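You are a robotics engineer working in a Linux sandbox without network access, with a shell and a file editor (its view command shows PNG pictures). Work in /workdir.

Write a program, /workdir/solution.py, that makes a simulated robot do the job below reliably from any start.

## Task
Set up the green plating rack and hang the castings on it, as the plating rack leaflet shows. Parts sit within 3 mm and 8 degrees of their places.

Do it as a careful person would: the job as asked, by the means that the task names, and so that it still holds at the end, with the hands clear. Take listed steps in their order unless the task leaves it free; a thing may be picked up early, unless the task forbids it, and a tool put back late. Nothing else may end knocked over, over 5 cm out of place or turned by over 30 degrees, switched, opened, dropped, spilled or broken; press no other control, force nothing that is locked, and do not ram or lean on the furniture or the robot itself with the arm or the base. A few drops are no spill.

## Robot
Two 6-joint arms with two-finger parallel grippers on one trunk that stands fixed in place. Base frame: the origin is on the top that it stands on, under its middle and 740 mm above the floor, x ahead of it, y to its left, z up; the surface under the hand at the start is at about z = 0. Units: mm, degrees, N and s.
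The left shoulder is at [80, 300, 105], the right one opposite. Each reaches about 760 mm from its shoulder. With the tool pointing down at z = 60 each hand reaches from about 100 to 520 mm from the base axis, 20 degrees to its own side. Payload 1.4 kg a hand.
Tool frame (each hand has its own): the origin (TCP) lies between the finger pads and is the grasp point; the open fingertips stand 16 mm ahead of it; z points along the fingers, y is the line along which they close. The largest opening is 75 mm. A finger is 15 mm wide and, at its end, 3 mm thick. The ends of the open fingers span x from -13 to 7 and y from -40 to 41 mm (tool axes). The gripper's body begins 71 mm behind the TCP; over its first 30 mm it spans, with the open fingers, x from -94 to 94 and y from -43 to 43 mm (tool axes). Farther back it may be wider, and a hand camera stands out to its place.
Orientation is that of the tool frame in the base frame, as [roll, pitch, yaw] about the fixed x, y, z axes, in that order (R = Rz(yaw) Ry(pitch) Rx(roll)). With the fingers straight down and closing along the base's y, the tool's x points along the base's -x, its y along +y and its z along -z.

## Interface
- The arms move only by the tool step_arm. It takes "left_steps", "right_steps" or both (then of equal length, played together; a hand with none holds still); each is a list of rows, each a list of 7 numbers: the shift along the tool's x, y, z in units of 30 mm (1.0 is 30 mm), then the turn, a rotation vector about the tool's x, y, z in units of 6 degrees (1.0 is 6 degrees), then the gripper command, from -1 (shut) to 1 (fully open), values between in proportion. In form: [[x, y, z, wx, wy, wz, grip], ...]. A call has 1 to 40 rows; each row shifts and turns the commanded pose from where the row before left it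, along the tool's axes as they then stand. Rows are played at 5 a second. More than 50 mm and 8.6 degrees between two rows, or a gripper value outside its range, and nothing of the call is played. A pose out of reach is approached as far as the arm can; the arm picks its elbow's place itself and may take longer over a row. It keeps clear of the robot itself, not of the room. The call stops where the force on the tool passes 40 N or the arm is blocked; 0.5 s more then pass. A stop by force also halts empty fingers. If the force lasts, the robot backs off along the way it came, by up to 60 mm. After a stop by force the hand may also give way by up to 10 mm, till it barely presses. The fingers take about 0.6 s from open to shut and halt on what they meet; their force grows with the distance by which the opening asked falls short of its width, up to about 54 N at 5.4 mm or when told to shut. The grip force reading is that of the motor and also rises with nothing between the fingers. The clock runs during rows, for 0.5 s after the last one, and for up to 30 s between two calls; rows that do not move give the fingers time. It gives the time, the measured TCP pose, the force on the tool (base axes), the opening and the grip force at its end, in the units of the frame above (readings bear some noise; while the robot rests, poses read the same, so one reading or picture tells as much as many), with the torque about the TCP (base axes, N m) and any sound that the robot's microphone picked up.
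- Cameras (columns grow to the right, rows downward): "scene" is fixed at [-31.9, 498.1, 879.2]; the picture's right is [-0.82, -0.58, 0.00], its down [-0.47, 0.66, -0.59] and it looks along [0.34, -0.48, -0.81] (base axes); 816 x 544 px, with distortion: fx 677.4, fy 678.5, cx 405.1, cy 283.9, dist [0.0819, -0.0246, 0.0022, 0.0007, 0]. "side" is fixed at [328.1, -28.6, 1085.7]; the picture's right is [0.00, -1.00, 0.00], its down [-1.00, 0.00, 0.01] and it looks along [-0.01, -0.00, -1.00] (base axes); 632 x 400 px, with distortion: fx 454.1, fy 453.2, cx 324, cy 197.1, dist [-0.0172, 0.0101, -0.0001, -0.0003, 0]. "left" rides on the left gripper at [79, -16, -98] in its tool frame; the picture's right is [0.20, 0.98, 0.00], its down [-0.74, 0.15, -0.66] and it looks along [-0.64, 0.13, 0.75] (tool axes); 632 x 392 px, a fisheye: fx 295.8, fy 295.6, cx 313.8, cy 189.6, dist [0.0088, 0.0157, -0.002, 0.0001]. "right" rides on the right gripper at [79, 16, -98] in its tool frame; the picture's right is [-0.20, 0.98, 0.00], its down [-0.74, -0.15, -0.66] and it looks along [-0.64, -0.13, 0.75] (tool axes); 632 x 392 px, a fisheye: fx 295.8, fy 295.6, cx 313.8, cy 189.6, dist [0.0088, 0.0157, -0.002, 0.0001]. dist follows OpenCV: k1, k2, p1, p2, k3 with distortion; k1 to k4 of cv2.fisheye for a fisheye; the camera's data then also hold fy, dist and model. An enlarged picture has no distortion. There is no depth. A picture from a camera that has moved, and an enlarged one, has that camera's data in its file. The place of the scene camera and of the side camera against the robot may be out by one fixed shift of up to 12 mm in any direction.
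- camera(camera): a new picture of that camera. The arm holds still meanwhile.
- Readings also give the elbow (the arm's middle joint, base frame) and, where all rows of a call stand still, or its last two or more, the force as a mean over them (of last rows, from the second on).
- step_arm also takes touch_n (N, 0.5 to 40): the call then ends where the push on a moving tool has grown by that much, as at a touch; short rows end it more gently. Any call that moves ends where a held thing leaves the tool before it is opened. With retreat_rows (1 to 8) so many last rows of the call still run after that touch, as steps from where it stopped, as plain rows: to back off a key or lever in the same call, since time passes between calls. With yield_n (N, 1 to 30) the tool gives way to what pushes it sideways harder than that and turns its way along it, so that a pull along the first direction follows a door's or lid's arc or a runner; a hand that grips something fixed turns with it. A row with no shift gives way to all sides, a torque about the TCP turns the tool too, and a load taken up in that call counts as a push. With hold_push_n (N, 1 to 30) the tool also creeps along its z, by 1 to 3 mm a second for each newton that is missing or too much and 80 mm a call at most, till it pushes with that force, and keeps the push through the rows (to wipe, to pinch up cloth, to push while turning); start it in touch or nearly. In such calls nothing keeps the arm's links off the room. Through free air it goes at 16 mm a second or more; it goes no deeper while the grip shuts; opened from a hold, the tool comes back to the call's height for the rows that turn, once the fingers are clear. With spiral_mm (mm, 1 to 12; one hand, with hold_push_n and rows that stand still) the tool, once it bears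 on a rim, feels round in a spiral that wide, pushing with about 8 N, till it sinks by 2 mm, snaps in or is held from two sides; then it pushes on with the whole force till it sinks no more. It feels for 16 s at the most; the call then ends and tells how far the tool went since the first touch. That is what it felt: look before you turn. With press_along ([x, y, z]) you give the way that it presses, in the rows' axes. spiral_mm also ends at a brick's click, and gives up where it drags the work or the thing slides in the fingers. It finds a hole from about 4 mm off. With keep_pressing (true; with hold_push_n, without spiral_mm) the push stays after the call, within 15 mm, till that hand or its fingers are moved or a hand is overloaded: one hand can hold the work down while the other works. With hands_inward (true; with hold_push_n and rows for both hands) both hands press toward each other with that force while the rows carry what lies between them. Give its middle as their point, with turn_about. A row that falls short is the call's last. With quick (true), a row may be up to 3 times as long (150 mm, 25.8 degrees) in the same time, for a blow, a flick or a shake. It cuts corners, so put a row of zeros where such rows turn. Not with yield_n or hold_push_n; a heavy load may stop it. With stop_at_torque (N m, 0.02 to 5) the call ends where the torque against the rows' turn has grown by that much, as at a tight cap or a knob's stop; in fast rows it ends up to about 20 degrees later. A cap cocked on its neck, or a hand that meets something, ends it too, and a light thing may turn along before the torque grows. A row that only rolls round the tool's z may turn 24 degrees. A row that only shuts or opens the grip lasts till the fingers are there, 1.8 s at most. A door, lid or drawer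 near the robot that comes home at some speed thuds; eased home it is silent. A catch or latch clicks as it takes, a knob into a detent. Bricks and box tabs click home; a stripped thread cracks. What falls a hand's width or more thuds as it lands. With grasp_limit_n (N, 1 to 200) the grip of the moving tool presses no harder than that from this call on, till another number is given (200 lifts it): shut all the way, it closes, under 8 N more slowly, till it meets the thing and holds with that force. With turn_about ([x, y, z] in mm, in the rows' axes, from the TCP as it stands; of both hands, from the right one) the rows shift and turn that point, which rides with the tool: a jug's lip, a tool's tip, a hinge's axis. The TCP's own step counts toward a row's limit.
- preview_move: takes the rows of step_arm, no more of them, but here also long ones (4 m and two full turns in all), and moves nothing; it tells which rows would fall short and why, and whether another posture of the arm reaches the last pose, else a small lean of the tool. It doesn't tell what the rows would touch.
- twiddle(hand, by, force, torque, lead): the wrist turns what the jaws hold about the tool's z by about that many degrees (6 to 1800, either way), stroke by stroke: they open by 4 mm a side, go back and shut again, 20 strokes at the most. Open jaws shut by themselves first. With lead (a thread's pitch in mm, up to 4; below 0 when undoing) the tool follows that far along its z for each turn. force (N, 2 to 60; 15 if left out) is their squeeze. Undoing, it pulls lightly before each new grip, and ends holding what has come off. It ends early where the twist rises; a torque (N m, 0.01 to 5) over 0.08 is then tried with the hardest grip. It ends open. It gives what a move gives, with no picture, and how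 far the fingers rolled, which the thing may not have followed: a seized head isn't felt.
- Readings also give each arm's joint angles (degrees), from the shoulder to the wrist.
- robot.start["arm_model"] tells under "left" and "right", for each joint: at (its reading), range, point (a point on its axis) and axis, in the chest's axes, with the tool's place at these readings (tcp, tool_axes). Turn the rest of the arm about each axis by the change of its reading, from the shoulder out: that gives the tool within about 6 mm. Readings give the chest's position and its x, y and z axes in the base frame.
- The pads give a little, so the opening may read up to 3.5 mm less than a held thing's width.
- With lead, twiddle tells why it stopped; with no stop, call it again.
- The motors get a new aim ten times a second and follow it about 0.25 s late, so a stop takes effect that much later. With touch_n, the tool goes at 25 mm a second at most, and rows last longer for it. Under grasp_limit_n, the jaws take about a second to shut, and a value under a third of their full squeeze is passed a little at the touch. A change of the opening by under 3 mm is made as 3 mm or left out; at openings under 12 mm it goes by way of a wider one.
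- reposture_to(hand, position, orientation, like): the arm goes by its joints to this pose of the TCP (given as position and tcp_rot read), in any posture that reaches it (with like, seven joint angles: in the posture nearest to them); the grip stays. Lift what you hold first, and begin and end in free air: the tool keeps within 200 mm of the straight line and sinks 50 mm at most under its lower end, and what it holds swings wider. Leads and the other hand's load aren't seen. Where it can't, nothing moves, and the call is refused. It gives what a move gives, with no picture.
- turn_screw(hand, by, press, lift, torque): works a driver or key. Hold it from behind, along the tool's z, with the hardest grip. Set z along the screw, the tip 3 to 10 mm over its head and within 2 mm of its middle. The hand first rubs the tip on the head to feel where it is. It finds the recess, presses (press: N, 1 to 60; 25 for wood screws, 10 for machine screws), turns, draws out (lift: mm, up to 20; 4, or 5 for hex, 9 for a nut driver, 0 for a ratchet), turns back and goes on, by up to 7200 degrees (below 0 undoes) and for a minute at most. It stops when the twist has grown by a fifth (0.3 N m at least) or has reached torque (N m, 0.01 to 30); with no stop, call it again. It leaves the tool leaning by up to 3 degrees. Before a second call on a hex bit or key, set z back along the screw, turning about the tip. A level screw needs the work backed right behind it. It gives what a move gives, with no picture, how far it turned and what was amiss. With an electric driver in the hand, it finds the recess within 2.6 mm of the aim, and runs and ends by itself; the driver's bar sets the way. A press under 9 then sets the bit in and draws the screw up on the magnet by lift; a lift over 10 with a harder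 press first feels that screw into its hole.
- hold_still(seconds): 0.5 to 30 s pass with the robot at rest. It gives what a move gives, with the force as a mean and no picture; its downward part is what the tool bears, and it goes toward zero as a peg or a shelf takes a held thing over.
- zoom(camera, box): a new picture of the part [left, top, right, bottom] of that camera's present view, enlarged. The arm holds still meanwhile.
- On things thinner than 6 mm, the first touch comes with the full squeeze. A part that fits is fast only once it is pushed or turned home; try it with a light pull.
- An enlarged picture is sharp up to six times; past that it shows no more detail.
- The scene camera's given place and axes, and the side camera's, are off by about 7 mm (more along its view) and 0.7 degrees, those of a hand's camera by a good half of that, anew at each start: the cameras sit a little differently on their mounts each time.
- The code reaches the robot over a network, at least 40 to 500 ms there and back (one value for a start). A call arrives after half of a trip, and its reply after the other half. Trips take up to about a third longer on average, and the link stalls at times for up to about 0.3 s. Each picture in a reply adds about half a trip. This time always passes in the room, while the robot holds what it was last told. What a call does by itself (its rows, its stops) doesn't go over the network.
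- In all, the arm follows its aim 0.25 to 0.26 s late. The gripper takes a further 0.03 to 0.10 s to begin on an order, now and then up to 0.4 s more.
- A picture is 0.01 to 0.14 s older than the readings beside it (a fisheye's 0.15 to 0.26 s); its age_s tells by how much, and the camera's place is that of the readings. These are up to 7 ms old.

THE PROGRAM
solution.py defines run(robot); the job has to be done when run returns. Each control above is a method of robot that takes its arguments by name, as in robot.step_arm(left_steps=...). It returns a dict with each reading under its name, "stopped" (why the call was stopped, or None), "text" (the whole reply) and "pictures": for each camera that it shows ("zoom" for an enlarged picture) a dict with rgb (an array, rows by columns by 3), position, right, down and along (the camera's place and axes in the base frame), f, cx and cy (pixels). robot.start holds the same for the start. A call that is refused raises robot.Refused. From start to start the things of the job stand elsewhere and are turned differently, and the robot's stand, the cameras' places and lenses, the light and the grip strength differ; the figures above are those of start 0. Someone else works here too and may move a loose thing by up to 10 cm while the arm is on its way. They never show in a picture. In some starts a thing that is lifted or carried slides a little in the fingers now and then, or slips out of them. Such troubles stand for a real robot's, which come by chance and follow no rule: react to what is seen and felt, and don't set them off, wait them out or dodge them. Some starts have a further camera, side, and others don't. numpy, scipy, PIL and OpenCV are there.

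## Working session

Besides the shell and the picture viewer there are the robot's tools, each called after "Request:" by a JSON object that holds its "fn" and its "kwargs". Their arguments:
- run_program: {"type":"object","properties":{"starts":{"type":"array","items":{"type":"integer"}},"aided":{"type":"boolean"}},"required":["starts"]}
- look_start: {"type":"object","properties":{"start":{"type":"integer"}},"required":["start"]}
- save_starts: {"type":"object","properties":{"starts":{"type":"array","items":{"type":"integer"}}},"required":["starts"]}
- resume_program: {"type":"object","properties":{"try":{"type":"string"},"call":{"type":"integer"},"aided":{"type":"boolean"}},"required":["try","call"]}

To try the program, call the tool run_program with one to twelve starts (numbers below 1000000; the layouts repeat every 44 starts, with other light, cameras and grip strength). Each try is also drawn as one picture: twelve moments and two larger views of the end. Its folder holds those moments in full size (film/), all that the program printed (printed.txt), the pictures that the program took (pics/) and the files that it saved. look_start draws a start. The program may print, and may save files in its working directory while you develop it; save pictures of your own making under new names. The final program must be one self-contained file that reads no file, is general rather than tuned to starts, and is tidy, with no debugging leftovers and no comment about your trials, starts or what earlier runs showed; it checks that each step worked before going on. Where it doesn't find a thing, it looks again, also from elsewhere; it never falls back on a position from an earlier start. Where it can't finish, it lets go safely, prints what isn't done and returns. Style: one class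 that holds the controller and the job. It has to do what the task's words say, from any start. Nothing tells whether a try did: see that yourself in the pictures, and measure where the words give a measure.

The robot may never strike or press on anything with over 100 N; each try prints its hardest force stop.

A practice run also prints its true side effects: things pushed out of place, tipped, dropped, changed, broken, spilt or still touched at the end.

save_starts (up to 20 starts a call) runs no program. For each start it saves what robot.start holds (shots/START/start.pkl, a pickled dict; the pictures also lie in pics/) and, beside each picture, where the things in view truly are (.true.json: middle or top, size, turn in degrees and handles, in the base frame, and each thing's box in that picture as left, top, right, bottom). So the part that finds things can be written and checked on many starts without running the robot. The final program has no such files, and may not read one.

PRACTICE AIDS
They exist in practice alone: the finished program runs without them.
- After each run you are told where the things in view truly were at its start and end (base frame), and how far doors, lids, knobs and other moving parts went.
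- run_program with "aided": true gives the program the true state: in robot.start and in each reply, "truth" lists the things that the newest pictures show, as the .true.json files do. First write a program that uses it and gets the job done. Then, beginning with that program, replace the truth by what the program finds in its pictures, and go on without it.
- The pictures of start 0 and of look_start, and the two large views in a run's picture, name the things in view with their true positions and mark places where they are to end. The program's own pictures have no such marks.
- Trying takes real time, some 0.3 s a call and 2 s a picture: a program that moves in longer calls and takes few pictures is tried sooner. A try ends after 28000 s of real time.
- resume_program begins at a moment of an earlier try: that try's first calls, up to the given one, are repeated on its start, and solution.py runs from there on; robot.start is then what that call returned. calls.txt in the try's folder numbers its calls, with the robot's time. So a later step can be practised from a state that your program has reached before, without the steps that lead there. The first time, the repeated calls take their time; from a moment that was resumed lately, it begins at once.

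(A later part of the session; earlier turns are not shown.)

```bash
cd /workdir && cat src/p3.py
```

```text
# ---------------------------------------------------------------- the job's parts, seats and grasps

def seats():
    """The leaflet's steps in order: each part's kind, its pose in the rack's frame and the bar that it hangs on.

    A large hoop beside a pocket is let go off the middle of its prong, which leaves room for the outer finger.
    """
    def seat(kind, pose, base=None):
        outer = (kind == 'large hoop') * np.fix(pose[1, 3] / PRONGS[-1])
        return Bag(kind=kind, pose=pose, aim=pose @ frame(0, -4 * outer, 1.2 * abs(outer)), base=base, thing=None, attempts=0)

    bars = [seat('bar', frame(x, 0, top - POCKET_DEPTH + 9)) for x, top in POCKETS]
    castings = [seat(kind, bar.pose @ frame(-13.5, y, -7 - np.sqrt((radius - WALL) ** 2 - 2.5 ** 2)), bar)
                for (kind, radius), bar in zip(RADIUS.items(), bars[::-1]) for y in np.take(PRONGS, [3, 0, 2, 1] if kind == 'large hoop' else [3, 2, 1, 0])]
    return bars + castings + [seat('hook', frame(POST_X, y, POST_TOP + 6.9)) for y in (POST_Y, -POST_Y)]


def resting(kind):
    """The ways in which a part lies on a level top, the usual one first."""
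    if kind in RADIUS:
        return [frame(z=RADIUS[kind]), frame(z=3.5, ry=90)]
    if kind == 'hook':
        return [frame(z=6.5, rx=96), frame(z=6.5, rx=-96)]
    return [frame(z=9), frame(z=3, ry=90), frame(z=9.3, ry=-150)]


def grasp(at, tilt, pad_x, pad_z, width, cost):
    """A tool pose in a part's frame: down on to `at`, tilted toward its x, with that spot of the pads on it."""
    pose = at @ frame(ry=180 - tilt) @ frame(-pad_x, 0, -pad_z)
    return Bag(pose=pose, width=width, cost=cost)


def grasps(kind):
    if kind in RADIUS:
        deep = {'ring': (.5, 11), 'medium hoop': (1, 12), 'large hoop': (0, 11.8)}[kind]
        ways = [(tilt, *deep) for tilt in (45, 39, 32, 54, 20, 5, -15)]
        ways += [(62, -2.3, 13.7), (70, -1.5, 14.2), (80, -.5, 14), (90, 1, 13.7)]
        return [grasp(np.eye(4), *way, 2 * RADIUS[kind], abs(way[0] - 43) / 10) for way in ways]
    if kind == 'bar':
        ways = [(60, 14), (60, 24), (60, 2), (55, -12), (45, 14), (45, 25), (45, 34), (30, 34), (35, 40), (25, 45), (15, 49)]
        return [grasp(frame(0, end * along, max(1.5, tilt / 2 - 20), rz=-90 * end), tilt, 1, 12, 6,
                      abs(tilt - 14) / 15 + (60 - along) / 15) for along, tilt in ways for end in (1, -1)]
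    return [grasp(frame(rx=90 * face) @ frame(rz=90 * face * end), tilt, 1 + 1.5 * end, 13, 11.8, abs(tilt + 20) / 15)
            for tilt in (-20, -10, 0, 15) for face in (1, -1) for end in (1, -1)]


def shifting_grasps(kind):
    """Further grasps, which serve only to move a part out of a narrow place."""
    if kind in RADIUS:
        return ([grasp(frame(z=RADIUS[kind] - 2, rz=90), tilt, 1, 12.5, 7, 2) for tilt in (0, 30, -25)]
                + [grasp(np.eye(4), -32, .5, 11, 2 * RADIUS[kind], 3)])
    if kind == 'bar':
        ways = [(0, 0), (0, -20), (30, 0), (30, -20), (55, -10), (95, -10), (-85, 25), (-105, 14), (-105, 40)]
        return [grasp(frame(0, -end * along, 1.5, rz=-90 * end), tilt, 1, 12, 6, 1 + abs(along) / 20)
                for along, tilt in ways for end in (1, -1)]
    spots = [(frame(), 11.8, 0)] + [(spot, 5.6, lean) for lean in (0, -25, 25) for spot in (
        frame(z=-18), frame(z=20), frame(3.8, 0, 35.2, ry=45), frame(13, 0, 39, ry=90), frame(26, 0, 22))]
    return [grasp(spot @ frame(rz=lean) @ frame(rx=90 * face) @ frame(rz=90 * end), tilt, 1 + tilt / 15, 14, width,
                  1 + abs(tilt) / 30 + 3 * (width < 6) + abs(lean) / 12)
            for spot, width, lean in spots for tilt in (0, -30, 35) for face in (1, -1) for end in (1, -1)]


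def likenesses(kind):
    """The turns that leave a part as it is."""
    if kind not in RADIUS:
        return np.eye(4)[None]
    return np.array([frame(rz=flip) @ frame(rx=roll) for flip in (0, 180) for roll in range(0, 360, 9)])


PARTS = ['bar', *RADIUS, 'hook']
GRASPS = {kind: grasps(kind) for kind in PARTS}
TURNING_GRASPS = [grasp(frame(z=2, rz=way), tilt, 1.5, 12, 11.8, abs(tilt - 45) / 15)
                  for tilt in (45, 35, 60) for way in (0, 90, -90, 180)]
SHIFTING_GRASPS = {kind: GRASPS[kind] + shifting_grasps(kind) for kind in PARTS}
LIKENESSES = {kind: likenesses(kind) for kind in PARTS}
TRAY_SLOTS = [(kind, frame(x, y, 5 + RADIUS[kind])) for kind, y in (('medium hoop', -3.8), ('large hoop', 52.2))
              for x in (-60, -20, 20, 60)]

SPARE_OPENING = {False: 14., True: 10.}  # on the table and at the rack
BACK_OFF = 28.
ATTEMPTS = 10
TIGHT = 20.  # the cost of a reach that leaves no margin
THREADING = {'ring': 9.5, 'medium hoop': 11., 'large hoop': 11.}  # how high a casting is held to pass the prong's lip
SEAT_PLAY = {'bar': [2., 1., .5], 'hook': [3., 3., 6.], **dict.fromkeys(RADIUS, [1., 1., 6.])}  # likely turns
PARKED = np.array([0., -25, 110, 80, 0, 0])
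MAST = np.array([[np.interp(z, [90, 570, 760], [0, -168, -120]), 0, z, 48 if z < 60 else 32] for z in range(0, 760, 30)])
# An arm's errors: joint offsets, sag and play, then the tool's pose and the foot's place.
ARM_SIGMAS = np.r_[[2.] * 6, [.15] * 6, [.12] * 6, [1.5] * 3, [.4] * 3, [3.] * 3]
ARM_GUESS = np.r_[[0.] * 12, [-.14, -.04, -.04, -.12, -.14, -.18], [0.] * 9]
# A joint's lag: its friction, the friction's growth with load, its sag under the arm's weight and under a bar's;
# then the drift of the command.
LAG_GUESS = np.r_[.38, .17, .45, .54, .63, .58, 0, .12, .07, .28, .33, 0, 0, -.026, -.028, -.04, -.06, 0,
                  0, .03, .047, .35, .48, .45, 0, 0, 0]
LAG_SIGMAS = np.r_[[.13] * 6, 0, .02, .03, .08, .1, 0, [.03] * 6, 0, .012, .015, .1, .1, .1, [.3] * 3]
WEIGHT = {'bar': 1., 'hook': .17, **dict.fromkeys(RADIUS, .05)}
LEAST_STEP = np.array([.12, .35, .25, .15, .15, .15])  # friction lets no joint move by less
REACH = np.array([7., 7, 6, 4, 4, 2.5])  # mm for a degree of each joint
HOME_GROUND = CORNERS[::2, :2] * [400, 385] + [140, 0]  # what the arms cover at the start
MAP_LOW, MAP_HIGH, MAP_CELL = np.array([-40, -800]), np.array([800, 800]), 4
MAP_CELLS = np.mgrid[MAP_LOW[0]:MAP_HIGH[0]:MAP_CELL, MAP_LOW[1]:MAP_HIGH[1]:MAP_CELL, 0:1][..., 0].transpose(1, 2, 0)


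def map_cells(points):
    return tuple(np.clip((points[:, :2] - MAP_LOW) / MAP_CELL + .5, 0, np.subtract(MAP_CELLS.shape[:2], 1)).astype(int).T)


def cheapest(options):
    return min(options, key=lambda option: option.cost, default=None)


class Setback(Exception):
    """A step did not work out; the job looks again and goes on."""


class PlatingRackJob:
    def __init__(self, robot):
        self.robot = robot
        self.lenses = dict(robot.start['pictures'])
        self.fixed = {name: self.given_pose(lens) for name, lens in self.lenses.items() if name in ('scene', 'side')}
        size = len(ARM_GUESS)
        self.arms = [self.new_arm('left', 1, slice(0, size)), self.new_arm('right', -1, slice(size, 2 * size))]
        self.read(robot.start)
        self.errors = np.r_[ARM_GUESS, ARM_GUESS, 0, 0, 0]  # those of both arms, then the rack's x, y and heading
        self.errors_cov = np.diag(np.square(np.r_[ARM_SIGMAS, ARM_SIGMAS, 15, 15, 2]))
        self.seats = seats()
        self.rack = Bag(kind='frame', pose=np.eye(4), seat=None)
        self.things = []
        self.tries = []
        self.empty_places = []
        self.set_aside = []
        self.busy = None
        self.in_doubt = True
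        self.overviews = []
        self.clutter_depth = np.full((MAP_HIGH - MAP_LOW) // MAP_CELL, -200., np.float32)
        self.clutter_tall = np.zeros(self.clutter_depth.shape, bool)
        self.open_table = np.zeros(self.clutter_depth.shape, bool)
        self.walls = ConvexHull(HOME_GROUND).equations
        self.arm_room = 30.

    @staticmethod
    def given_pose(lens):
        pose = frame(*lens['position'])
        pose[:3, :3] = Rotation.from_matrix(np.array([lens['right'], lens['down'], lens['along']]).T).as_matrix()
        return pose

    def new_arm(self, name, side, part):
        start = self.robot.start
        tool = frame(*start[name + '_position'])
        tool[:3, :3] = Rotation.from_euler('xyz', start[name + '_tcp_rot'], degrees=True).as_matrix()
        q = angles_for(side, tool)
        return Bag(name=name, side=side, part=part, q=q, aim=q.copy(), play=np.zeros(6), grip=75., opening=75.,
                   mount=inv(tool) @ self.given_pose(self.lenses[name]), mount_cov=spread([2.2, 2.2, 4.5, .2, .2, .3]),
                   trim=np.eye(4), lag=LAG_GUESS, lag_cov=np.diag(np.square(LAG_SIGMAS)), told=None,
                   held=None, hold=None, first_hold=None, width=0., in_step=False, way_out=[], body_room=12., bumps=[])

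    # ------------------------------------------------------------ moving an arm

    def read(self, reply):
        for arm in self.arms:
            arm.told = [float(angle) for angle in reply[arm.name + '_joint angles']]
            q = (np.delete(arm.told, 2) - [0, 0, 0, 0, 90, 0]) * [-arm.side, 1, 1, 1, -arm.side, -arm.side]
            frames = chain(arm.side, q)
            rows = jacobian(frames, frames[-1, :3, 3])[:3]
            q += rows.T @ np.linalg.solve(rows @ rows.T + np.eye(3), reply[arm.name + '_position'] - frames[-1, :3, 3])
            arm.play = np.clip(arm.play + np.where(abs(q - arm.q) > .08, q - arm.q, 0) / .18, -1, 1)
            arm.q, arm.opening = q, reply[arm.name + '_gripper_width']

    def tool_pose(self, arm, q=None, errors=None):
        """Where the tool truly is, now or at the joint readings q."""
        q, play = (arm.q, arm.play) if q is None else (q, 0)
        own = (self.errors if errors is None else errors)[arm.part]
        true = q + own[:6] + own[6:12] * gravity(chain(arm.side, q)) + own[12:18] * play
        return frame(*own[24:]) @ chain(arm.side, true)[-1] @ frame(*own[18:24]) @ arm.trim

    def solve(self, arm, pose):
        """The joint readings at which the tool truly has this pose."""
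        q = ideal = angles_for(arm.side, pose)
        for _ in range(3):
            if leeway(q) > -10:
                q = q + ideal - angles_for(arm.side, self.tool_pose(arm, q))
        return q

    @staticmethod
    def lag_terms(arm, q, way):
        """What each joint's lag depends on, and the covariance of what that leaves open."""
        frames = chain(arm.side, q)
        load, drift = gravity(frames), np.linalg.pinv(jacobian(frames, frames[-1, :3, 3]))[:, :3]
        burden = WEIGHT[arm.held.kind] * jacobian(frames, (frames[-1] @ arm.hold)[:3, 3])[2] if arm.held else np.zeros(6)
        return (np.hstack([np.diag(way), np.diag(way * abs(load)), np.diag(load), np.diag(burden), drift]),
                .5 ** 2 * drift @ drift.T + np.diag(np.square([.04, .08, .08, .14, .13, .14])))

    def lag(self, arm, q, way):
        """How far each joint comes to rest behind its command."""
        return self.lag_terms(arm, q, way)[0] @ arm.lag

    def learn_lag(self, arm, way):
        arm.lag_cov[-3:, -3:] += .15 ** 2 * np.eye(3)
        terms, noise = self.lag_terms(arm, arm.q, way)
        moved = way != 0
        terms, surprise = terms[moved], (arm.aim - arm.q - terms @ arm.lag)[moved]
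        weight = inv(terms @ arm.lag_cov @ terms.T + noise[moved][:, moved])
        gain = arm.lag_cov @ terms.T @ weight
        arm.lag = arm.lag + gain @ surprise / max(1, np.sqrt(surprise @ weight @ surprise / 15))
        arm.lag_cov -= gain @ terms @ arm.lag_cov

    def play_rows(self, arm, aims, **options):
        poses = [chain(arm.side, q)[-1] for q in [arm.aim] + aims]
        rows = [[*map(float, twist(inv(a) @ b) / [30, 30, 30, 6, 6, 6]), arm.grip / 37.5 - 1]
                for a, b in zip(poses, poses[1:])]
        for first in range(0, len(rows), 40):
            reply = self.robot.step_arm(**{arm.name + '_steps': rows[first:first + 40]}, **options)
            self.read(reply)
            arm.aim = aims[first:first + 40][-1]
            if reply['stopped'] or 'leant' in reply['text']:
                arm.bumps.append(arm.q)
            if reply['stopped'] or 'short' in reply['text']:
                arm.in_step, self.busy = False, None
                if 'other arm' in reply['text']:
                    self.arm_room = min(self.arm_room + 12, 66)
                if "robot's body" in reply['text']:
                    arm.body_room = max(arm.body_room, self.body_gap(arm, arm.q) + 8)
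                raise Setback(f"the {arm.name} arm stopped: {reply['stopped'] or 'a row fell short'}")

    def drive(self, arm, path, pace=30., free=True):
        """Moves smoothly through these joint readings, by up to `pace` mm a row, aiming ahead by the joints' lag."""
        self.get_in_step(arm)
        aims, lengths, q, play, slack = [arm.aim], [0.], arm.q, arm.play, self.errors[arm.part][12:18]
        for target in path:
            change = target - q - slack * play
            way = np.sign(change) * (abs(change) > .6 * LEAST_STEP)
            before, q, play = q, np.where(way, target - slack * way, q), np.where(way, way, play)
            taut = before + self.lag(arm, before, .7 * way)
            aims.append(np.where(way * (aims[-1] - taut) > 0, aims[-1], taut))
            aim, least = q + self.lag(arm, q, way), aims[-1] + np.clip(q - before, -.4, .4) * .7
            aims.append(np.clip(np.where(way * (least - aim) > 0, least, aim), LOWEST, HIGHEST))
        for a, b in zip(aims, aims[1:]):
            poses = [chain(arm.side, q)[-1] for q in np.linspace(a, b, 7)]
            steps = np.array([twist(inv(c) @ d) for c, d in zip(poses, poses[1:])]) * [1, 1, 1, 5, 5, 5]
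            lengths.append(lengths[-1] + 6 * norm(steps.reshape(-1, 3), axis=1).max() + 1e-6)
        times = np.linspace(0, 1, 4 + int(1.5 * lengths[-1] / pace))[1:]
        along = lengths[-1] * np.r_[times ** 2 * (3 - 2 * times), 1]
        self.play_rows(arm, list(np.array([np.interp(along, lengths, column) for column in np.transpose(aims)]).T))
        self.learn_lag(arm, free * way * (way * (arm.q - before) > .25))

    def glide(self, arm, poses, pace=8., free=True):
        """Moves the tool through these poses in straight lines."""
        here, path = self.tool_pose(arm), []
        for pose in poses:
            change = twist(inv(here) @ pose)
            shares = np.linspace(0, 1, 2 + int(max(norm(change[:3]) / 30, norm(change[3:]) / 6)))[1:]
            path += [self.solve(arm, here @ frame(*share * change)) for share in shares]
            here = pose
        if leeway(np.array(path)).min() < -1:
            raise Setback(f'out of reach of the {arm.name} arm')
        self.drive(arm, path, pace, free)

    def settle(self, arm, target, about, tolerance, free=True):
        """Nudges the fewest joints until the tool is at `target`, within a tolerance that holds in the frame `about`."""
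        rider, tolerance, misses = inv(target) @ about, np.array(tolerance, float), [np.inf] * 3
        for _ in range(6 if free else 3):
            here = self.tool_pose(arm) @ rider
            miss = twist(inv(here) @ about) / tolerance
            misses.append(norm(miss))
            if abs(miss).max() < 1 or misses[-1] > .9 * misses[-4 if free else -3]:
                return
            rows = np.kron(np.eye(2), here[:3, :3].T) @ jacobian(chain(arm.side, arm.q), here[:3, 3]) / tolerance[:, None]
            choices, noise = [(miss @ miss, np.zeros(6))], self.lag_terms(arm, arm.q, np.zeros(6))[1]
            for used in list(itertools.product((False, True), repeat=6))[1:]:
                step = np.linalg.lstsq(rows * used, miss, rcond=None)[0] * used
                step = np.sign(step) * np.maximum(abs(step), LEAST_STEP)
                choices.append((np.sum((miss - rows @ step) ** 2) + .6 * np.sum(rows * used @ noise * rows * used), step))
            step = min(choices, key=lambda choice: choice[0])[1]
            if not step.any():
                return
            self.drive(arm, [arm.q + self.errors[arm.part][12:18] * arm.play + step], 5., free)

    def set_grip(self, arm, opening):
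        self.get_in_step(arm)
        arm.grip = float(np.clip(opening, 0, 75))
        self.play_rows(arm, [arm.aim] * 3)

    def get_in_step(self, arm, afresh=False):
        """Gives the arm a command that is known exactly, since rows only count from the last one and drift."""
        if arm.in_step and not afresh:
            return
        aim, doubt = np.clip(arm.q, LOWEST + .5, HIGHEST - .5), 0.
        pose = chain(arm.side, aim)[-1]
        turned = Rotation.from_matrix(pose[:3, :3]).as_euler('xyz', degrees=True)
        try:
            self.read(self.robot.reposture_to(hand=arm.name, position=pose[:3, 3].tolist(),
                                              orientation=turned.tolist(), like=arm.told))
        except self.robot.Refused:
            if arm.in_step:
                return
            doubt = 6.
        arm.aim, arm.in_step, arm.lag = aim, True, np.r_[arm.lag[:-3], 0, 0, 0]
        arm.lag_cov[-3:], arm.lag_cov[:, -3:] = 0, 0
        arm.lag_cov[-3:, -3:] = doubt ** 2 * np.eye(3)

    # ------------------------------------------------------------ keeping clear

    def body_balls(self, arm, q, tool, opening, first_link=10):
        hand = hand_balls(arm.side, round(opening))
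        return np.vstack([np.c_[apply(tool, hand[:, :3]), hand[:, 3]], link_balls(chain(arm.side, q))[first_link:]])

    def other(self, arm):
        return self.arms[arm.side > 0]

    def robot_balls(self, arms):
        """Balls that cover the mast and, with the room that the robot keeps around them, these arms as they stand."""
        balls = np.vstack([np.zeros((0, 4))] + [self.body_balls(arm, arm.q, self.tool_pose(arm), 75, 0) for arm in arms])
        balls[balls[:, 3] < 1, 3] = 20
        return np.vstack([MAST, balls[balls[:, 3] > 6] + [0, 0, 0, self.arm_room]])

    def body_gap(self, arm, q):
        """The distance from the open hand to its own foot and upper arm, to the mast's foot and to former bumps."""
        frames = chain(arm.side, q)
        hand, own = self.body_balls(arm, q, frames[-1], 75, -3), np.vstack([link_balls(frames)[:10], MAST[:4]])
        return min([(cdist(hand[:, :3], own[:, :3]) - hand[:, 3:] - own[:, 3]).min()]
                   + [norm((q - bump) * REACH) / 2 - 10 for bump in arm.bumps])

    def clutter_gap(self, balls, cautious):
        """The distance to things that are not the job's.  They are taken to slope, or to be sheer if `cautious`."""
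        depth, tall = self.clutter_depth[map_cells(balls)], self.clutter_tall[map_cells(balls)]
        above = np.where(tall, balls[:, 2] - 330 if cautious else (balls[:, 2] - 12 - 1.45 * depth) / 1.76, np.inf)
        return (np.maximum(-depth, np.minimum(above, balls[:, 2] - 22)) - balls[:, 3]).min()

    def gap(self, balls, others, ignored=(), enough=10., cautious=False):
        """The least distance from these balls to the table, the walls, the things about and the balls `others`."""
        sides = (-balls[:, :2] @ self.walls[:, :2].T - self.walls[:, 2]).min(1, initial=1e3) - .6 * balls[:, 3]
        gap = min(enough, (np.minimum(balls[:, 2], sides) - balls[:, 3]).min(), self.clutter_gap(balls, cautious))
        low, high = (balls[:, :3] - balls[:, 3:]).min(0), (balls[:, :3] + balls[:, 3:]).max(0)
        others = others[box_distance(others[:, :3] - (low + high) / 2, (high - low) / 2) < others[:, 3] + gap]
        if len(others):
            gap = min(gap, (cdist(balls[:, :3], others[:, :3]) - balls[:, 3:] - others[:, 3]).min())
        for thing in self.things:
            shape = SHAPES[thing.kind]
            middle, size = apply(thing.pose, shape.middle), abs(thing.pose[:3, :3]) @ shape.half + 25
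            if (middle + size > low).all() and (middle - size < high).all() and all(thing is not x for x in ignored):
                gap = gap_to(shape, thing.pose, balls, gap)
        return gap

    def gap_at(self, arm, q, others, cautious):
        tool = self.tool_pose(arm, q)
        balls = self.body_balls(arm, q, tool, max(arm.grip, arm.opening))
        if arm.held:
            load = SHAPES[arm.held.kind].balls
            balls = np.vstack([balls, np.c_[apply(tool @ arm.hold, load[:, :3]), load[:, 3]]])
        return self.gap(balls, others, [arm.held], min(16., self.body_gap(arm, q) + 10 - arm.body_room), cautious)

    def route(self, arm, goal, cautious):
        """Joint readings that lead to the goal clear of everything, or None."""
        others = self.robot_balls([self.other(arm)])
        ends = [arm.q, goal]
        end_gaps = [self.gap_at(arm, q, others, cautious) for q in ends]
        rng = np.random.default_rng(len(self.things))
        nodes = ends + [q + [0, -lift, fold, 0, 0, 0] for q in ends for lift in (7, 15, 28) for fold in (-10, 0, 18)]
        nodes += [np.r_[q[0], PARKED[1:4] + [0, -raised, 0], q[4:] * roll] for q in ends for raised in (0, 25) for roll in (0, 1)]
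        nodes += [arm.q + (goal - arm.q) * share + rng.normal([0, -15, -5, 0, 0, 0], [12, 14, 18, 15, 12, 15])
                  for share in np.linspace(0, 1, 40)]
        nodes += [self.solve(arm, frame(-back, 0, up) @ self.tool_pose(arm, q) @ frame(z=-out))
                  for q in ends for back, up, out in ((0, 45, 0), (0, 100, 0), (0, 0, 50), (0, 0, 110), (70, 30, 0))]

        def has_room(q):
            needed = min(gap - 2 + norm((q - end) * REACH) / 8 for gap, end in zip(end_gaps, ends))
            needed = min(needed, 13) if cautious else min(needed, 2 + needed / 4, 9)
            return self.gap_at(arm, q, others, cautious) >= needed

        nodes = np.array(ends + [q for q in nodes[2:] if leeway(q) > 3 and q[1] > PARKED[1] - 8 and has_room(q)])
        lengths = cdist(nodes * REACH, nodes * REACH) + 25
        cleared = set()

        def is_clear(a, b):
            if all(map(has_room, rng.permutation(np.linspace(nodes[a], nodes[b], 2 + int(lengths[a, b] / 18))[1:-1]))):
                cleared.add((a, b))
            else:
                lengths[a, b] = lengths[b, a] = np.inf
            return (a, b) in cleared

        for _ in range(250):
            following, path = dijkstra(lengths, indices=1, return_predecessors=True)[1], [0]
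            if following[0] < 0:
                break
            while path[-1] != 1:
                path.append(following[path[-1]])
            if all(leg in cleared or is_clear(*leg) for leg in zip(path, path[1:])):
                return list(nodes[path[1:]])
        return None

    def travel(self, arm, goal, grip=None, insist=True):
        """Goes to these joint readings by a clear way; if it insists, the other arm has to swing out of that."""
        if leeway(goal) < 0:
            raise Setback(f'out of reach of the {arm.name} arm')
        arm.grip = arm.grip if grip is None else float(grip)
        path = self.route(arm, goal, True) or self.route(arm, goal, False)
        if not path and insist:
            self.park(self.other(arm), -50 * arm.side, insist=False)
            path = self.route(arm, goal, False)
        if not path:
            raise Setback(f'no clear way for the {arm.name} arm')
        self.drive(arm, path, 24. if arm.held else 36.)

    def idle_swing(self, arm):
        toward = self.rack.pose[:2, 3] - np.multiply(JOINTS[0][0][:2], [1, arm.side])
        return np.degrees(np.arctan2(toward[1], toward[0])) + 42 * arm.side

    def park(self, arm, swing=None, others=None, insist=True):
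        """Folds an arm up, facing as near to `swing` as there is room; by default away from the rack."""
        others = self.robot_balls([self.other(arm)]) if others is None else others
        swing = self.idle_swing(arm) if swing is None else swing
        postures = [PARKED + [swing + turn, 0, -raised, 0, 0, 0] for turn in sorted(range(-60, 61, 15), key=abs)
                    for raised in (0, 25)]
        goal = max(postures, key=lambda q: self.gap_at(arm, q, others, True))
        if abs(goal - arm.q).max() > 4:
            self.travel(arm, goal, insist=insist)

    def room_for(self, arm, tool):
        """The balls that the other arm has to keep clear of when this one goes to that pose."""
        return np.vstack([self.robot_balls([arm]), self.body_balls(arm, self.solve(arm, tool), tool, 75) + [0, 0, 0, self.arm_room + 18]])

    def make_way(self, arm, tool):
        """Parks the other arm unless it is idle and well clear of where this one is going."""
        idle, others = self.other(arm), self.room_for(arm, tool)
        if self.busy is not arm or self.gap_at(idle, idle.q, others, False) < 15:
            self.park(idle, others=others)
        self.busy = arm
```

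```bash
cd /workdir && cat w.sh; cat src/dbg.txt | head -110; ./w.sh 26.3 385 560 170 | cut -c1-170 | head -150
```

```text
#!/bin/bash
# w.sh RUN from to [width]
./lg.sh $1 | awk -F'[][]' -v a=$2 -v b=$3 '$2>=a && $2<=b' | grep -v "\] rack \[" | cut -c1-${4:-130}

# ---- development logging
import pickle,time,sys,traceback,os
np.set_printoptions(suppress=True,linewidth=200,precision=2)
LOG=open('log.txt','w');T0=time.time();D=Bag(near=0,tc=0,tm={},rack=None,n=0,calls=0,t=0,fits=[],obs=[],mv=[])
_print=print
def L(*a): _print(f'[{D.calls} {D.t:.0f}s/{time.time()-T0:.0f}]',*a,file=LOG,flush=True)
def print(*a): L('PRINT',*a)
class Spy:
    def __init__(s,r): s.r=r;s.start=r.start;s.Refused=r.Refused
    def __getattr__(s,n):
        def f(**k):
            t0=time.time();r=getattr(s.r,n)(**k);D.tm[n]=D.tm.get(n,0)+np.array([1,time.time()-t0]);D.calls+=1;D.t=r.get('t',D.t)
            for t in r.get('truth') or []:
                if 'frame' in t['name'] and D.rack and t!=D.rack: L('!! RACK MOVED',t['centre'],t['yaw'],t['tilt'])
            if r.get('truth'): D.tc=D.calls;D.truth=r['truth'];D.rack=next((t for t in D.truth if 'frame' in t['name']),D.rack)
            if n!='zoom':
                D.last=r;ex=[l for l in r['text'].split('\n') if not l.startswith(('left_','right_','t:','chest','left joints','right joints','every row','stops so far'))]
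                if ex: L('  text',n,ex)
            return r
        return f
_fit,_best=fit,best_fit
def rec(view,shape,r,hidden,guess,cov):
    who=next(n for i in range(2,9) if (n:=sys._getframe(i).f_code.co_name) not in('<genexpr>','tipped','likeliest','fit','best_fit'));k=next((k for k,s in [*SHAPES.items(),('cbar',CLOSE_UPS['bar'])] if s is shape),shape.colour);n=len(D.fits)
    L(f'  fit#{n} {who} {k} v{view.id}{view.name} sc {r.score:.2f} n{r.count}',twist(inv(guess)@r.pose) if cov is not None else np.r_[r.pose[:3,3],heading(r.pose)].round(1))
    D.fits.append(dict(v=view.id,kind=k,who=who,pose=r.pose,guess=guess,cov=cov,cam=view.pose.copy(),score=r.score,count=r.count,hidden=cv2.imencode('.png',hidden)[1]))
def fit(view,shape,guess,cov,hidden,*a,**k):
    r=_fit(view,shape,guess,cov,hidden,*a,**k)
    if 'start' not in k and sys._getframe(1).f_code.co_name!='remeasure': rec(view,shape,r,hidden,guess,cov)
    return r
def best_fit(view,shape,guesses,sig,hidden):
    r=_best(view,shape,guesses,sig,hidden);rec(view,shape,r,hidden,guesses,None);return r
def truly(seat):
    if not D.rack or seat.kind=='hook': return ''
    S=frame(*D.rack['centre'][:2],rz=D.rack['yaw']+90)@seat.pose@frame(-11*(seat.kind=='bar'))
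    c=[np.r_[apply(inv(S),t['centre']),(t['yaw']-D.rack['yaw']+90)%180-90,t.get('tilt',0)] for t in D.truth if t['name'].endswith(seat.kind)]
    return 'TRUE '+str(min(c,key=lambda e:norm(e[:3])).round(1)) if c else ''
class Dbg(PlatingRackJob):
    def take_view(s,*a):
        v=super().take_view(*a);v.id=D.n;D.n+=1
        D.obs.append(dict(name=v.name,jpg=cv2.imencode('.jpg',v.rgb,[1,90,cv2.IMWRITE_JPEG_SAMPLING_FACTOR,cv2.IMWRITE_JPEG_SAMPLING_FACTOR_444])[1],f=v.f,centre=v.centre,pose=v.pose,hidden=cv2.imencode('.png',v.hidden)[1],call=D.calls));return v
    def sight_rack(s,arm,*a):
        v=super().sight_rack(arm,*a);D.mv.append(('rack',arm.name,arm.q,arm.aim,arm.play,inv(s.rack.pose)@v.pose,arm.mount));L('  rack',s.errors[-3:],'trim',twist(arm.trim));return v
    def drive(s,arm,path,pace=30.,free=True):
        q0,a0=arm.q,arm.aim;super().drive(arm,path,pace,free);D.mv.append(('drive',arm.name,q0,a0,np.array(path),arm.aim,arm.q,pace,free))
    def settle(s,arm,target,about,tol,*a,**k):
        e=lambda:twist(inv(about)@s.tool_pose(arm)@inv(target)@about);e0=e();c=D.calls;super().settle(arm,target,about,tol,*a,**k);L('  settle',D.calls-c,e0.round(1),'->',e().round(1),'F',D.last[arm.name+'_force'])
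    def plan(s,seat):
        p=super().plan(seat)
        if p: L('  ->',p.arm.name,p.thing.pose[:3,3].round(),'grasp',twist(p.grasp.pose).round(),'via',p.via is not None and (p.via[:3,3].round(),round(heading(p.via))),round(p.cost,1))
        return p
    def inspect(s,arm,seat):
        super().inspect(arm,seat);seat.kind in RADIUS or L('  MISS',seat.kind,(inv(seat.pose)@seat.thing.on_rack)[:3,3].round(1),np.round(s.seat_miss(seat),1),'yaw %.0f'%((heading(seat.thing.on_rack)+90)%180-90),truly(seat))
    def set_grip(s,arm,o): super().set_grip(arm,o);L('  grip',o,arm.opening,truly(D.seat) if o and s.busy and D.near else '')
    def bring(s,arm,p,*a,**k):
        r=super().bring(arm,p,*a,**k);D.near=1;D.lm=(s.held_miss(arm,p).round(1),truly(D.seat))
        if not r: L('  BLOCKED',*D.lm,'F',D.last[arm.name+'_force'])
        return r
    def touch_down(s,arm,t):
        r=super().touch_down(arm,t);L('  TOUCH %.1f'%r,twist(inv(t)@s.tool_pose(arm)).round(1),'F',D.last[arm.name+'_force']);return r
    def let_go(s,arm):
        if D.near: L('  before',*D.lm)
        super().let_go(arm)
    def remeasure(s,t,views):
        r=super().remeasure(t,views);t.sc=r.score
        for v in views: D.fits.append(dict(v=v.id,kind=t.kind,who='review',pose=r.pose,guess=t.pose,cov=None,cam=v.pose.copy(),score=r.score,count=r.count,hidden=cv2.imencode('.png',s.masked_for(v,t))[1]))
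        return r
    def review(s):
        super().review()
        if D.tc<D.calls-2: s.set_grip(s.arms[0],s.arms[0].grip)
        for t in s.seats:
            if t.thing and (t.kind==D.seat.kind or not s.is_done(t)): L('  REVIEW',t.kind,(inv(t.pose)@t.thing.on_rack)[:3,3].round(1),'%.0f'%s.seat_miss(t)[1],'yaw %.0f s%.2f'%((heading(t.thing.on_rack)+90)%180-90,t.thing.sc),truly(t))
    def sight_at_rack(s,arm,t,*a):
        r=super().sight_at_rack(arm,t,*a)
        if arm.held: L('  seen',r,(inv(D.seat.pose)@inv(s.rack.pose)@t.pose)[:3,3].round(1),truly(D.seat))
        return r
    def sight_part(s,arm,t,*a):
        r=super().sight_part(arm,t,*a);c=[x['centre']+[x['yaw'],x.get('tilt',0)] for x in getattr(D,'truth',[]) if x['name'].endswith(t.kind)]
        if c: L('  is',min(c,key=lambda x:norm(x[:3]-t.pose[:3,3])))
        return r
    def correct_arm(s,arm,a,b):
        t=s.tool_pose(arm);super().correct_arm(arm,a,b);L('  CORRECT',arm.name,b.round(),(b-a).round(1),(apply(s.tool_pose(arm)@inv(t),a)-a).round(1))
    def work_on(s,seat):
        D.seat=seat;D.near=0;super().work_on(seat)
    def recover(s):
        D.bad=getattr(D,'bad',0)+1
        if D.bad>MAXBAD or sum(len(a.bumps) for a in s.arms)>2: raise KeyError('enough')
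        super().recover()
    def dump(s):
        st={k:v for k,v in vars(s).items() if k not in('robot','lenses')}
        for v in s.overviews: v.cache={}
        for k in range(0,len(D.obs),200): pickle.dump(D.obs[k:k+200],open(f'obs{k:04d}.pkl','wb'))
        pickle.dump(dict(fits=D.fits,mv=D.mv,st=st,truth=getattr(D,'truth',None)),open('dbg.pkl','wb'))
def traced(name):
    f=getattr(Dbg,name)
    def g(s,*a,**k):
        L(name,*[getattr(x,'name',None) or getattr(x,'kind','') for x in a if isinstance(x,Bag)])
        try: return f(s,*a,**k)
        except Setback as e: L('!!',name,e);raise
    setattr(Dbg,name,g)
for n in('find_rack','calibrate_arm','survey','travel','pick','seat_part','set_down','recover','plan','inspect','turn_hook','take_out','shift_casting','review'):
    if hasattr(Dbg,n): traced(n)
def run(robot):
    if NOSIDE: robot.start['pictures'].pop('side',None)
    j=Dbg(Spy(robot))
    try: main(j)
    except Exception: L(traceback.format_exc());_print(traceback.format_exc()[-90:])
    finally: L('TIME',D.tm);j.dump();sys.stdout.write(' '.join(f'{s.kind[0]}{"%.1f/%.0f"%j.seat_miss(s) if s.thing else "-"}' for s in j.seats))
[386] settle 0 [.3 -.3 -1.2 0 .2 .2] -> [.3 -.3 -1.2 0 .2 .2] F [.6, -1.6, 2.0]
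[387] settle 0 [-.5 .2 .3 0 .2 .1] -> [-.5 .2 .3 0 .2 .1] F [1.0, -.9, 2.8]
[387] before [-.5 .2 .3 0 .2 .1] TRUE [-1 .5 2.4 1 21.]
[388] grip 40.0 39.5 TRUE [-2 .5 -.6 1 22.]
[389] inspect left medium hoop
[390] fit#269 rack green .97 n272 [1.1 -4.06 -4.2 -.52 .06 -.24]
[391] fit#270 rack green .88 n497 [-.1 .75 -.65 -.04 .16 .23]
[391] fit#271 at_rack medium hoop .77 n158 [-.83 -.08 -1.8 0 0 .]
[391] fit#272 refit medium hoop .00 n0 [0 0 0 0 0 .]
[391] review
[391] travel left
[393] fit#273 gauged_view green v155scene .99 n145 [-.56 -.18 .45 .01 .04 -.08]
[394] fit#274 gauged_view green v156side .98 n785 [.14 -.48 .01 .06 -.09 -.02]
[394] REVIEW medium hoop [-1.7 .5 .] 1 yaw 1 s0.75 TRUE [-2 .5 -.6 1 22.]
[394] REVIEW medium hoop [-.2 .7 .] 1 yaw 1 s0.82 TRUE [-.1 .5 -.6 0 3.]
[394] REVIEW medium hoop [.1 .8 -.] 1 yaw -1 s0.83 TRUE [.8 .5 -.6 -1 3.]
[394] REVIEW medium hoop [.9 .7 -.] 0 yaw 0 s0.83 TRUE [1.7 .5 -.6 0 17.]
[394] plan large hoop
[394] -> left [255 -64 23.] grasp [-8 0 8 0 135 .] via False 5.7
[394] pick left large hoop 
[395] travel left
[398] fit#286 part large hoop .75 n122 [254.9 -66 27 -1.8]
[398] CORRECT left [246 -64 31.] [-.2 1.9 -4.3] [0 .2 -.2]
[398] is [249.0, -65.0, 23.0, -93.0, 0]
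[400] fit#287 part large hoop .59 n105 [255.4 -65.9 27 -1.8]
[400] is [249.0, -65.0, 23.0, -93.0, 0]
[401] settle 0 [.9 -.4 -.6 0 .1 .3] -> [.9 -.4 -.6 0 .1 .3] F [-.1, -.2, 1.2]
[402] grip 0 34.6 
[403] seat_part left large hoop
[403] travel left
[404] travel right
[406] fit#288 rack green .89 n233 [-.13 -1.81 1.56 -.26 -.16 -.15]
[406] fit#289 held large hoop .73 n176 [-.06 .34 -.78 .01 0 -.01]
[407] settle 0 [.4 .1 .1 .3 .1 -.2] -> [.4 .1 .1 .3 .1 -.2] F [-2.2, -.9, 2.4]
[409] fit#290 rack green .86 n235 [.32 .74 -.1 .02 -.01 -.09]
[410] fit#291 rack green .84 n238 [.25 -1.08 1.39 -.22 -.14 -.03]
[410] fit#292 held large hoop .69 n176 [-.25 .15 .07 -.01 .01 -.01]
[410] fit#293 refit large hoop .00 n11 [0 0 0 0 0 .]
[410] seen True [-2.8 -3.2 11.2] TRUE [-3.9 -4.3 11.4 0 9.]
[410] settle 0 [-.8 .8 -1 .1 .2 -.1] -> [-.8 .8 -1 .1 .2 -.1] F [-2.3, 1.1, -.5]
[412] fit#294 rack green .86 n229 [.23 .52 .05 .04 .01 -.08]
[413] fit#295 rack green .81 n224 [-.16 -.76 1.02 -.19 -.09 -.01]
[413] fit#296 held large hoop .65 n170 [-1.09 -.04 .39 0 0 -.01]
[413] fit#297 refit large hoop .90 n30 [-.99 -.28 -.13 0 -.01 -.02]
[413] seen True [.7 -2.1 7.1] TRUE [.1 -2.3 7.4 0 9.]
[414] settle 1 [1 1.4 .9 .1 -.3 .1] -> [.2 -.3 .2 -.4 .1 -.1] F [.2, .5, -.4]
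[415] settle 0 [-.3 -.2 -1 .2 0 -.] -> [-.3 -.2 -1 .2 0 -.] F [1.2, -.4, 1.7]
[415] before [-.3 -.2 -1 .2 0 -.] TRUE [-.9 -4.3 1.4 0 9.]
[416] grip 46.0 45.5 TRUE [-1 -.3 .4 2 23.]
[417] inspect left large hoop
[418] fit#298 rack green .82 n240 [.37 .64 -.16 .01 .01 -.06]
[419] fit#299 rack green .89 n248 [0 -1.58 1.06 -.12 -.11 -.16]
[419] fit#300 at_rack large hoop .73 n197 [-1.88 4.43 -.8 -.01 .01 .01]
[419] fit#301 refit large hoop .49 n104 [2.77 .41 -.65 0 .01 .03]
[419] plan large hoop
[419] -> left [295 -65 23.] grasp [-8 0 8 0 135 .] via False 6.6
[419] pick left large hoop 
[419] travel right
[421] travel left
[423] fit#302 part large hoop .80 n124 [294.4 -65.1 25.2 -1.8]
[423] CORRECT left [287 -65 31.] [.6 -.4 -2.5] [0 0 -.2]
[423] is [289.0, -67.0, 23.0, -93.0, 0]
[425] fit#303 part large hoop .75 n109 [295.4 -65.1 24.8 -1.8]
[425] is [289.0, -67.0, 23.0, -93.0, 0]
[426] settle 0 [-.7 0 -.6 .1 -.2 -.] -> [-.7 0 -.6 .1 -.2 -.] F [-1.0, -.2, 2.1]
[427] grip 0 34.6 
[428] seat_part left large hoop
[428] travel left
[429] travel right
[431] fit#304 rack green .81 n196 [-.12 -.97 1.66 -.17 -.26 .02]
[431] fit#305 held large hoop .82 n183 [-1.2 .27 -.39 0 0 -.]
[432] settle 0 [-.2 -.4 1.1 0 -.2 -.] -> [-.2 -.4 1.1 0 -.2 -.] F [-.9, .0, 2.2]
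[434] fit#306 rack green .92 n277 [.34 .31 -.34 .01 .06 -.04]
[435] fit#307 rack green .78 n206 [.04 -.45 1.77 -.17 -.28 .07]
[435] fit#308 held large hoop .81 n178 [.31 .03 .17 -.01 0 .]
[435] fit#309 refit large hoop .84 n50 [-1.14 -.27 -.18 0 -.02 -.02]
[435] seen True [-2.9 3 11.4] TRUE [-2.3 2.7 11.4 0 9.]
[435] settle 0 [-.9 -1 -.8 0 0 -.1] -> [-.9 -1 -.8 0 0 -.1] F [-2.2, 3.4, -.7]
[437] fit#310 rack green .89 n275 [.36 .23 -.31 .01 .07 -.07]
[438] fit#311 rack green .79 n183 [-.42 -.15 1.19 -.14 -.19 .1]
[438] fit#312 held large hoop .83 n168 [.21 .29 .49 0 -.01 .]
[438] fit#313 refit large hoop .84 n49 [.33 -.15 -.51 0 -.01 -.02]
[438] seen True [-1.2 3.9 6.9] TRUE [-.3 3.7 6.4 0 9.]
[440] settle 2 [-.9 -.6 .7 -.1 0 -.1] -> [.5 .3 0 .2 -.4 .6] F [-.2, 1.3, -1.1]
[443] settle 2 [.8 -.4 1.7 -.1 0 .] -> [.3 .3 .2 -.2 .9 -.] F [-1.1, .5, -.6]
[443] before [.3 .3 .2 -.2 .9 -.] TRUE [.7 4.7 1.4 1 9.]
[444] grip 46.0 45.5 TRUE [1.7 .7 -.6 -2 23.]
[445] inspect left large hoop
[446] fit#314 rack green .80 n290 [.28 -.16 -.31 0 .05 -.08]
[447] fit#315 rack green .83 n212 [.61 -.65 1.91 -.02 -.23 -.05]
[447] fit#316 at_rack large hoop .72 n211 [-.41 -3.44 -2.32 -.01 -.01 -.01]
[447] fit#317 refit large hoop .65 n111 [.02 -.18 -.41 -.01 -.08 -.06]
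[447] plan large hoop
[447] -> right [335 -66 23.] grasp [3 0 11 0 -165 .] via False 17.0
[447] pick right large hoop 
[447] travel left
[449] travel right
[451] fit#318 part large hoop .74 n130 [332.8 -66.9 23.3 -1.8]
[451] CORRECT right [338 -68 34.] [2.3 .5 -.6] [.2 .1 -.]
[451] is [329.0, -69.0, 23.0, -93.0, 0]
[453] fit#319 part large hoop .83 n157 [332.7 -66.5 23.6 -1.7]
[453] is [329.0, -69.0, 23.0, -93.0, 0]
[454] settle 0 [.1 .5 -.6 -.2 -.4 .1] -> [.1 .5 -.6 -.2 -.4 .1] F [.0, .5, 1.6]
[455] grip 0 35.0 
[456] seat_part right large hoop
[456] travel right
[458] travel left
[460] fit#320 rack green .99 n112 [-1.02 1.57 .27 .24 .06 -.1]
[460] fit#321 held large hoop .95 n118 [-.3 .23 -.15 0 .02 .02]
[461] settle 0 [-.5 -1.2 .4 -.3 .2 .1] -> [-.5 -1.2 .4 -.3 .2 .1] F [-1.8, -5.9, -1.4]
[463] fit#322 rack green .87 n151 [-.36 .27 -1.63 .25 .04 -.2]
[464] fit#323 rack green .77 n141 [-.49 .82 -.2 .08 .01 .04]
[464] fit#324 held large hoop .94 n53 [-.36 -.23 .65 0 .01 -.01]
[464] fit#325 refit large hoop .88 n58 [1.11 .11 -2.9 0 .03 .04]
[464] seen True [-2.6 .3 8.8] TRUE [-2.1 -.3 9.4 0 9.]
[464] settle 0 [-.6 .3 -2.2 .1 0 .1] -> [-.6 .3 -2.2 .1 0 .1] F [-2.4, -6.0, -1.3]
[466] fit#326 rack green .86 n148 [-.43 .18 -1.58 .23 .06 -.13]
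[467] fit#327 rack green .78 n137 [-.35 .17 -.31 -.01 .01 .06]
[467] fit#328 held large hoop .91 n54 [-.57 -.11 1.4 0 .03 -.01]
[467] fit#329 refit large hoop .91 n56 [.17 .17 .12 0 -.01 .02]
[467] seen True [-1.2 .2 4.7] TRUE [-1.1 -.3 4.4 0 9.]
[468] settle 1 [-.9 -.3 -.3 0 0 .] -> [-.4 .2 .4 0 -.2 .6] F [-.4, 1.0, -.3]
[470] settle 1 [-.7 -.9 -1.3 0 -.2 -.2] -> [0 -1.3 -1 -.3 -.4 -.1] F [-2.0, -7.0, -1.5]
[470] before [0 -1.3 -1 -.3 -.4 -.1] TRUE [0 -1.3 .4 0 8.]
[471] grip 46.0 45.8 TRUE [.9 .7 .4 1 17.]
[472] inspect right large hoop
[473] fit#330 rack green .88 n158 [-.43 .19 -1.57 .23 .07 -.1]
[474] fit#331 rack green .75 n166 [-.02 .44 .29 .08 .05 .07]
[474] fit#332 at_rack large hoop .89 n62 [-.42 -1.72 0 0 0 -.01]
[474] fit#333 refit large hoop .60 n120 [-.5 -.2 -.31 -.01 .24 .1]
[474] plan large hoop
[474] -> right [375 -68 23.] grasp [0 1 28 127 -127 .] via (array([440., -160., 18.]), 30) 10.7
[474] pick right large hoop 
[475] travel right
[477] fit#334 part large hoop .81 n103 [373.1 -68 21.6 -1.8]
[477] CORRECT right [375 -80 49.] [1.9 -.1 1.1] [.1 0 .]
[477] is [369.0, -71.0, 23.0, -93.0, 0]
[479] fit#335 part large hoop .82 n87 [373.1 -67.3 21.8 -1.8]
[479] is [369.0, -71.0, 23.0, -93.0, 0]
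[480] settle 0 [-.2 .1 -.7 -.1 0 .1] -> [-.2 .1 -.7 -.1 0 .1] F [.1, -.5, 1.4]
[481] grip 0 5.9 
[482] set_down right
[482] travel right
[484] settle 0 [-.2 .5 -.1 -.1 0 -.2] -> [-.2 .5 -.1 -.1 0 -.2] F [.2, .3, 1.3]
[487] TOUCH -1.9 [-.7 .8 1.8 0 .1 -.] F [-.5, 1.8, 6.0]
[488] grip 21.0 21.0 
[489] plan large hoop
[489] -> right [439 -160 18.] grasp [-8 0 8 0 135 .] via False 7.1
[489] pick right large hoop 
[490] travel right
```

```bash
cd /workdir && ./w.sh 26.3 490 712 150 | grep -E "REVIEW|shift_c|grip|before|missed|pick|seen|BLOCK" | cut -c1-120
```

```text
[496] grip 0 35.0 
[505] seen True [-2.9 .5 10.5] TRUE [-2.2 -.3 10.4 0 27.]
[508] seen True [1 .5 6.3] TRUE [1.8 -.3 6.4 0 27.]
[510] before [-.3 1 .7 .1 .3 .1] TRUE [.8 .7 1.4 0 27.]
[511] grip 46.0 45.8 TRUE [1.8 .7 .4 -3 26.]
[518] REVIEW large hoop [-1.5 .6 .] 12 yaw 11 s0.80 TRUE [-1 -.3 .4 13 32.]
[518] REVIEW large hoop [0 .7 -.] 7 yaw -7 s0.92 TRUE [.7 .7 .4 -7 24.]
[518] REVIEW large hoop [.4 .7 -.] 1 yaw 0 s0.69 TRUE [.9 .7 .4 1 17.]
[518] REVIEW large hoop [-6.5 .4 -.] 8 yaw -8 s0.75 TRUE [1.8 .7 .4 -3 26.]
[518] shift_casting large hoop
[518] pick left large hoop 
[525] grip 0 35.0 
[529] before [-.1 -.2 -.4 .7 .3 -.] TRUE [.1 -4.3 2.4 1 33.]
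[530] grip 46.0 46.2 TRUE [0 -.3 -.6 5 45.]
[533] shift_casting large hoop
[533] pick left large hoop 
[540] grip 0 34.6 
[543] before [-.1 -.2 .3 0 .1 -.] TRUE [.7 4.7 2.4 1 25.]
[544] grip 46.0 45.8 TRUE [1.8 -.3 -.6 -3 45.]
[547] shift_casting large hoop
[547] pick left large hoop 
[555] grip 0 4.5 
[555] !! pick the fingers missed the large hoop
[555] !! shift_casting the fingers missed the large hoop
[555] PRINT the fingers missed the large hoop
[556] grip 46.0 46.2 
[557] shift_casting large hoop
[557] pick left large hoop 
[565] grip 0 4.5 
[565] !! pick the fingers missed the large hoop
[565] !! shift_casting the fingers missed the large hoop
[565] PRINT the fingers missed the large hoop
[566] grip 46.0 46.2 
[567] shift_casting large hoop
[567] pick left large hoop 
[574] grip 0 4.9 
[574] !! pick the fingers missed the large hoop
[574] !! shift_casting the fingers missed the large hoop
[574] PRINT the fingers missed the large hoop
[575] grip 46.0 45.8 
[576] shift_casting large hoop
[576] pick left large hoop 
[583] grip 0 4.9 
[583] !! pick the fingers missed the large hoop
[583] !! shift_casting the fingers missed the large hoop
[583] PRINT the fingers missed the large hoop
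[584] grip 46.0 46.2 
[585] shift_casting large hoop
[585] pick left large hoop 
[592] grip 0 35.0 
[595] before [-.7 1 1 .3 .1 .] TRUE [7.8 1.9 3.4 2 166.]
[596] grip 46.0 46.2 TRUE [7.8 -.1 .4 1 160.]
[603] REVIEW large hoop [-2.8 -.2 -.1] 1 yaw 1 s0.81 TRUE [-3 -.3 -.6 6 45.]
[603] REVIEW large hoop [-3 .4 -.] 2 yaw -0 s0.93 TRUE [-2.3 .7 -.6 -3 45.]
[603] REVIEW large hoop [-.4 .5 -.] 4 yaw 3 s0.74 TRUE [-1.1 -.3 -.6 2 23.]
[603] REVIEW large hoop [.3 .8 .] 18 yaw -18 s0.78 TRUE [7.8 -.1 .4 1 160.]
[603] shift_casting large hoop
[603] pick left large hoop 
[611] grip 0 34.6 
[615] before [.2 .4 .1 -.1 .1 .] TRUE [.1 -3.3 2.4 4 44.]
[616] grip 46.0 45.8 TRUE [0 .7 .4 7 64.]
[619] shift_casting large hoop
[619] pick right large hoop 
[627] grip 0 34.6 
[632] before [.6 -.1 .6 .1 .6 .2] TRUE [.7 3.7 2.4 0 45.]
[633] grip 46.0 45.5 TRUE [1.8 -.3 .4 -5 59.]
[636] shift_casting large hoop
[636] pick left large hoop 
[644] grip 0 5.6 
[644] !! pick the fingers missed the large hoop
[644] !! shift_casting the fingers missed the large hoop
[644] PRINT the fingers missed the large hoop
[645] grip 46.0 45.5 
[650] REVIEW large hoop [-2.4 .4 -.] 5 yaw 5 s0.88 TRUE [-2 -.3 -.6 10 70.]
[650] REVIEW large hoop [-.6 .5 -.] 3 yaw -2 s0.92 TRUE [-.3 .7 -.6 -8 67.]
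[650] REVIEW large hoop [-2.1 .8 -.] 3 yaw -2 s0.79 TRUE [-2.1 .7 -.6 0 23.]
[650] REVIEW large hoop [-3.8 .1 -.] 1 yaw 1 s0.77 TRUE [1.8 .7 .4 -22 71.]
[650] shift_casting large hoop
[650] pick left large hoop 
[659] grip 0 34.6 
[662] before [-.5 .5 -1 .1 .2 -.1] TRUE [.1 -3.3 1.4 4 69.]
[663] grip 46.0 45.8 TRUE [1 .7 .4 62 88.]
[666] shift_casting large hoop
[666] pick left large hoop 
[673] grip 0 34.6 
[676] before [.4 .4 .1 0 .1 .1] TRUE [.9 .7 1.4 2 23.]
[677] grip 46.0 45.8 TRUE [.9 .7 -.6 3 23.]
[684] REVIEW large hoop [-.4 .7 .] 13 yaw 13 s0.82 TRUE [0 -.3 .4 1 98.]
[684] REVIEW large hoop [-.7 .4 -.] 3 yaw -2 s0.93 TRUE [-.3 .7 -.6 -8 67.]
[684] REVIEW large hoop [.4 1 .] 2 yaw 2 s0.77 TRUE [.9 .7 -.6 3 23.]
[684] REVIEW large hoop [1.1 .8 .] 19 yaw -19 s0.75 TRUE [1.8 .7 .4 -23 71.]
[684] shift_casting large hoop
[684] pick left large hoop 
[692] grip 0 35.0 
[699] before [-.4 .6 .6 .6 .2 -.2] TRUE [-.9 -3.3 3.4 -10 98.]
[700] grip 46.0 45.8 TRUE [0 .7 -.6 -10 113.]
[706] REVIEW large hoop [5.4 .6 .] 13 yaw -13 s0.79 TRUE [0 .7 .4 7 120.]
[706] REVIEW large hoop [-.9 .3 -.] 3 yaw -2 s0.93 TRUE [-.3 .7 -.6 -8 67.]
[706] REVIEW large hoop [.4 .7 .] 2 yaw 1 s0.74 TRUE [.9 .7 -.6 3 23.]
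[706] REVIEW large hoop [1.2 .7 .] 20 yaw -20 s0.76 TRUE [1.8 .7 .4 -23 71.]
[706] shift_casting large hoop
[706] !! shift_casting no room to put the large hoop right
[706] shift_casting large hoop
[706] !! shift_casting no room to put the large hoop right
[706] shift_casting large hoop
[706] !! shift_casting no room to put the large hoop right
[708] REVIEW large hoop [-.1 .9 .] 13 yaw 13 s0.78 TRUE [0 .7 .4 7 120.]
[708] REVIEW large hoop [-.8 .4 -.] 3 yaw -2 s0.92 TRUE [-.3 .7 -.6 -8 67.]
[708] REVIEW large hoop [.2 .9 .] 2 yaw 2 s0.73 TRUE [.9 .7 -.6 3 23.]
[708] REVIEW large hoop [1.2 .7 .] 20 yaw -20 s0.73 TRUE [1.8 .7 .4 -23 71.]
```

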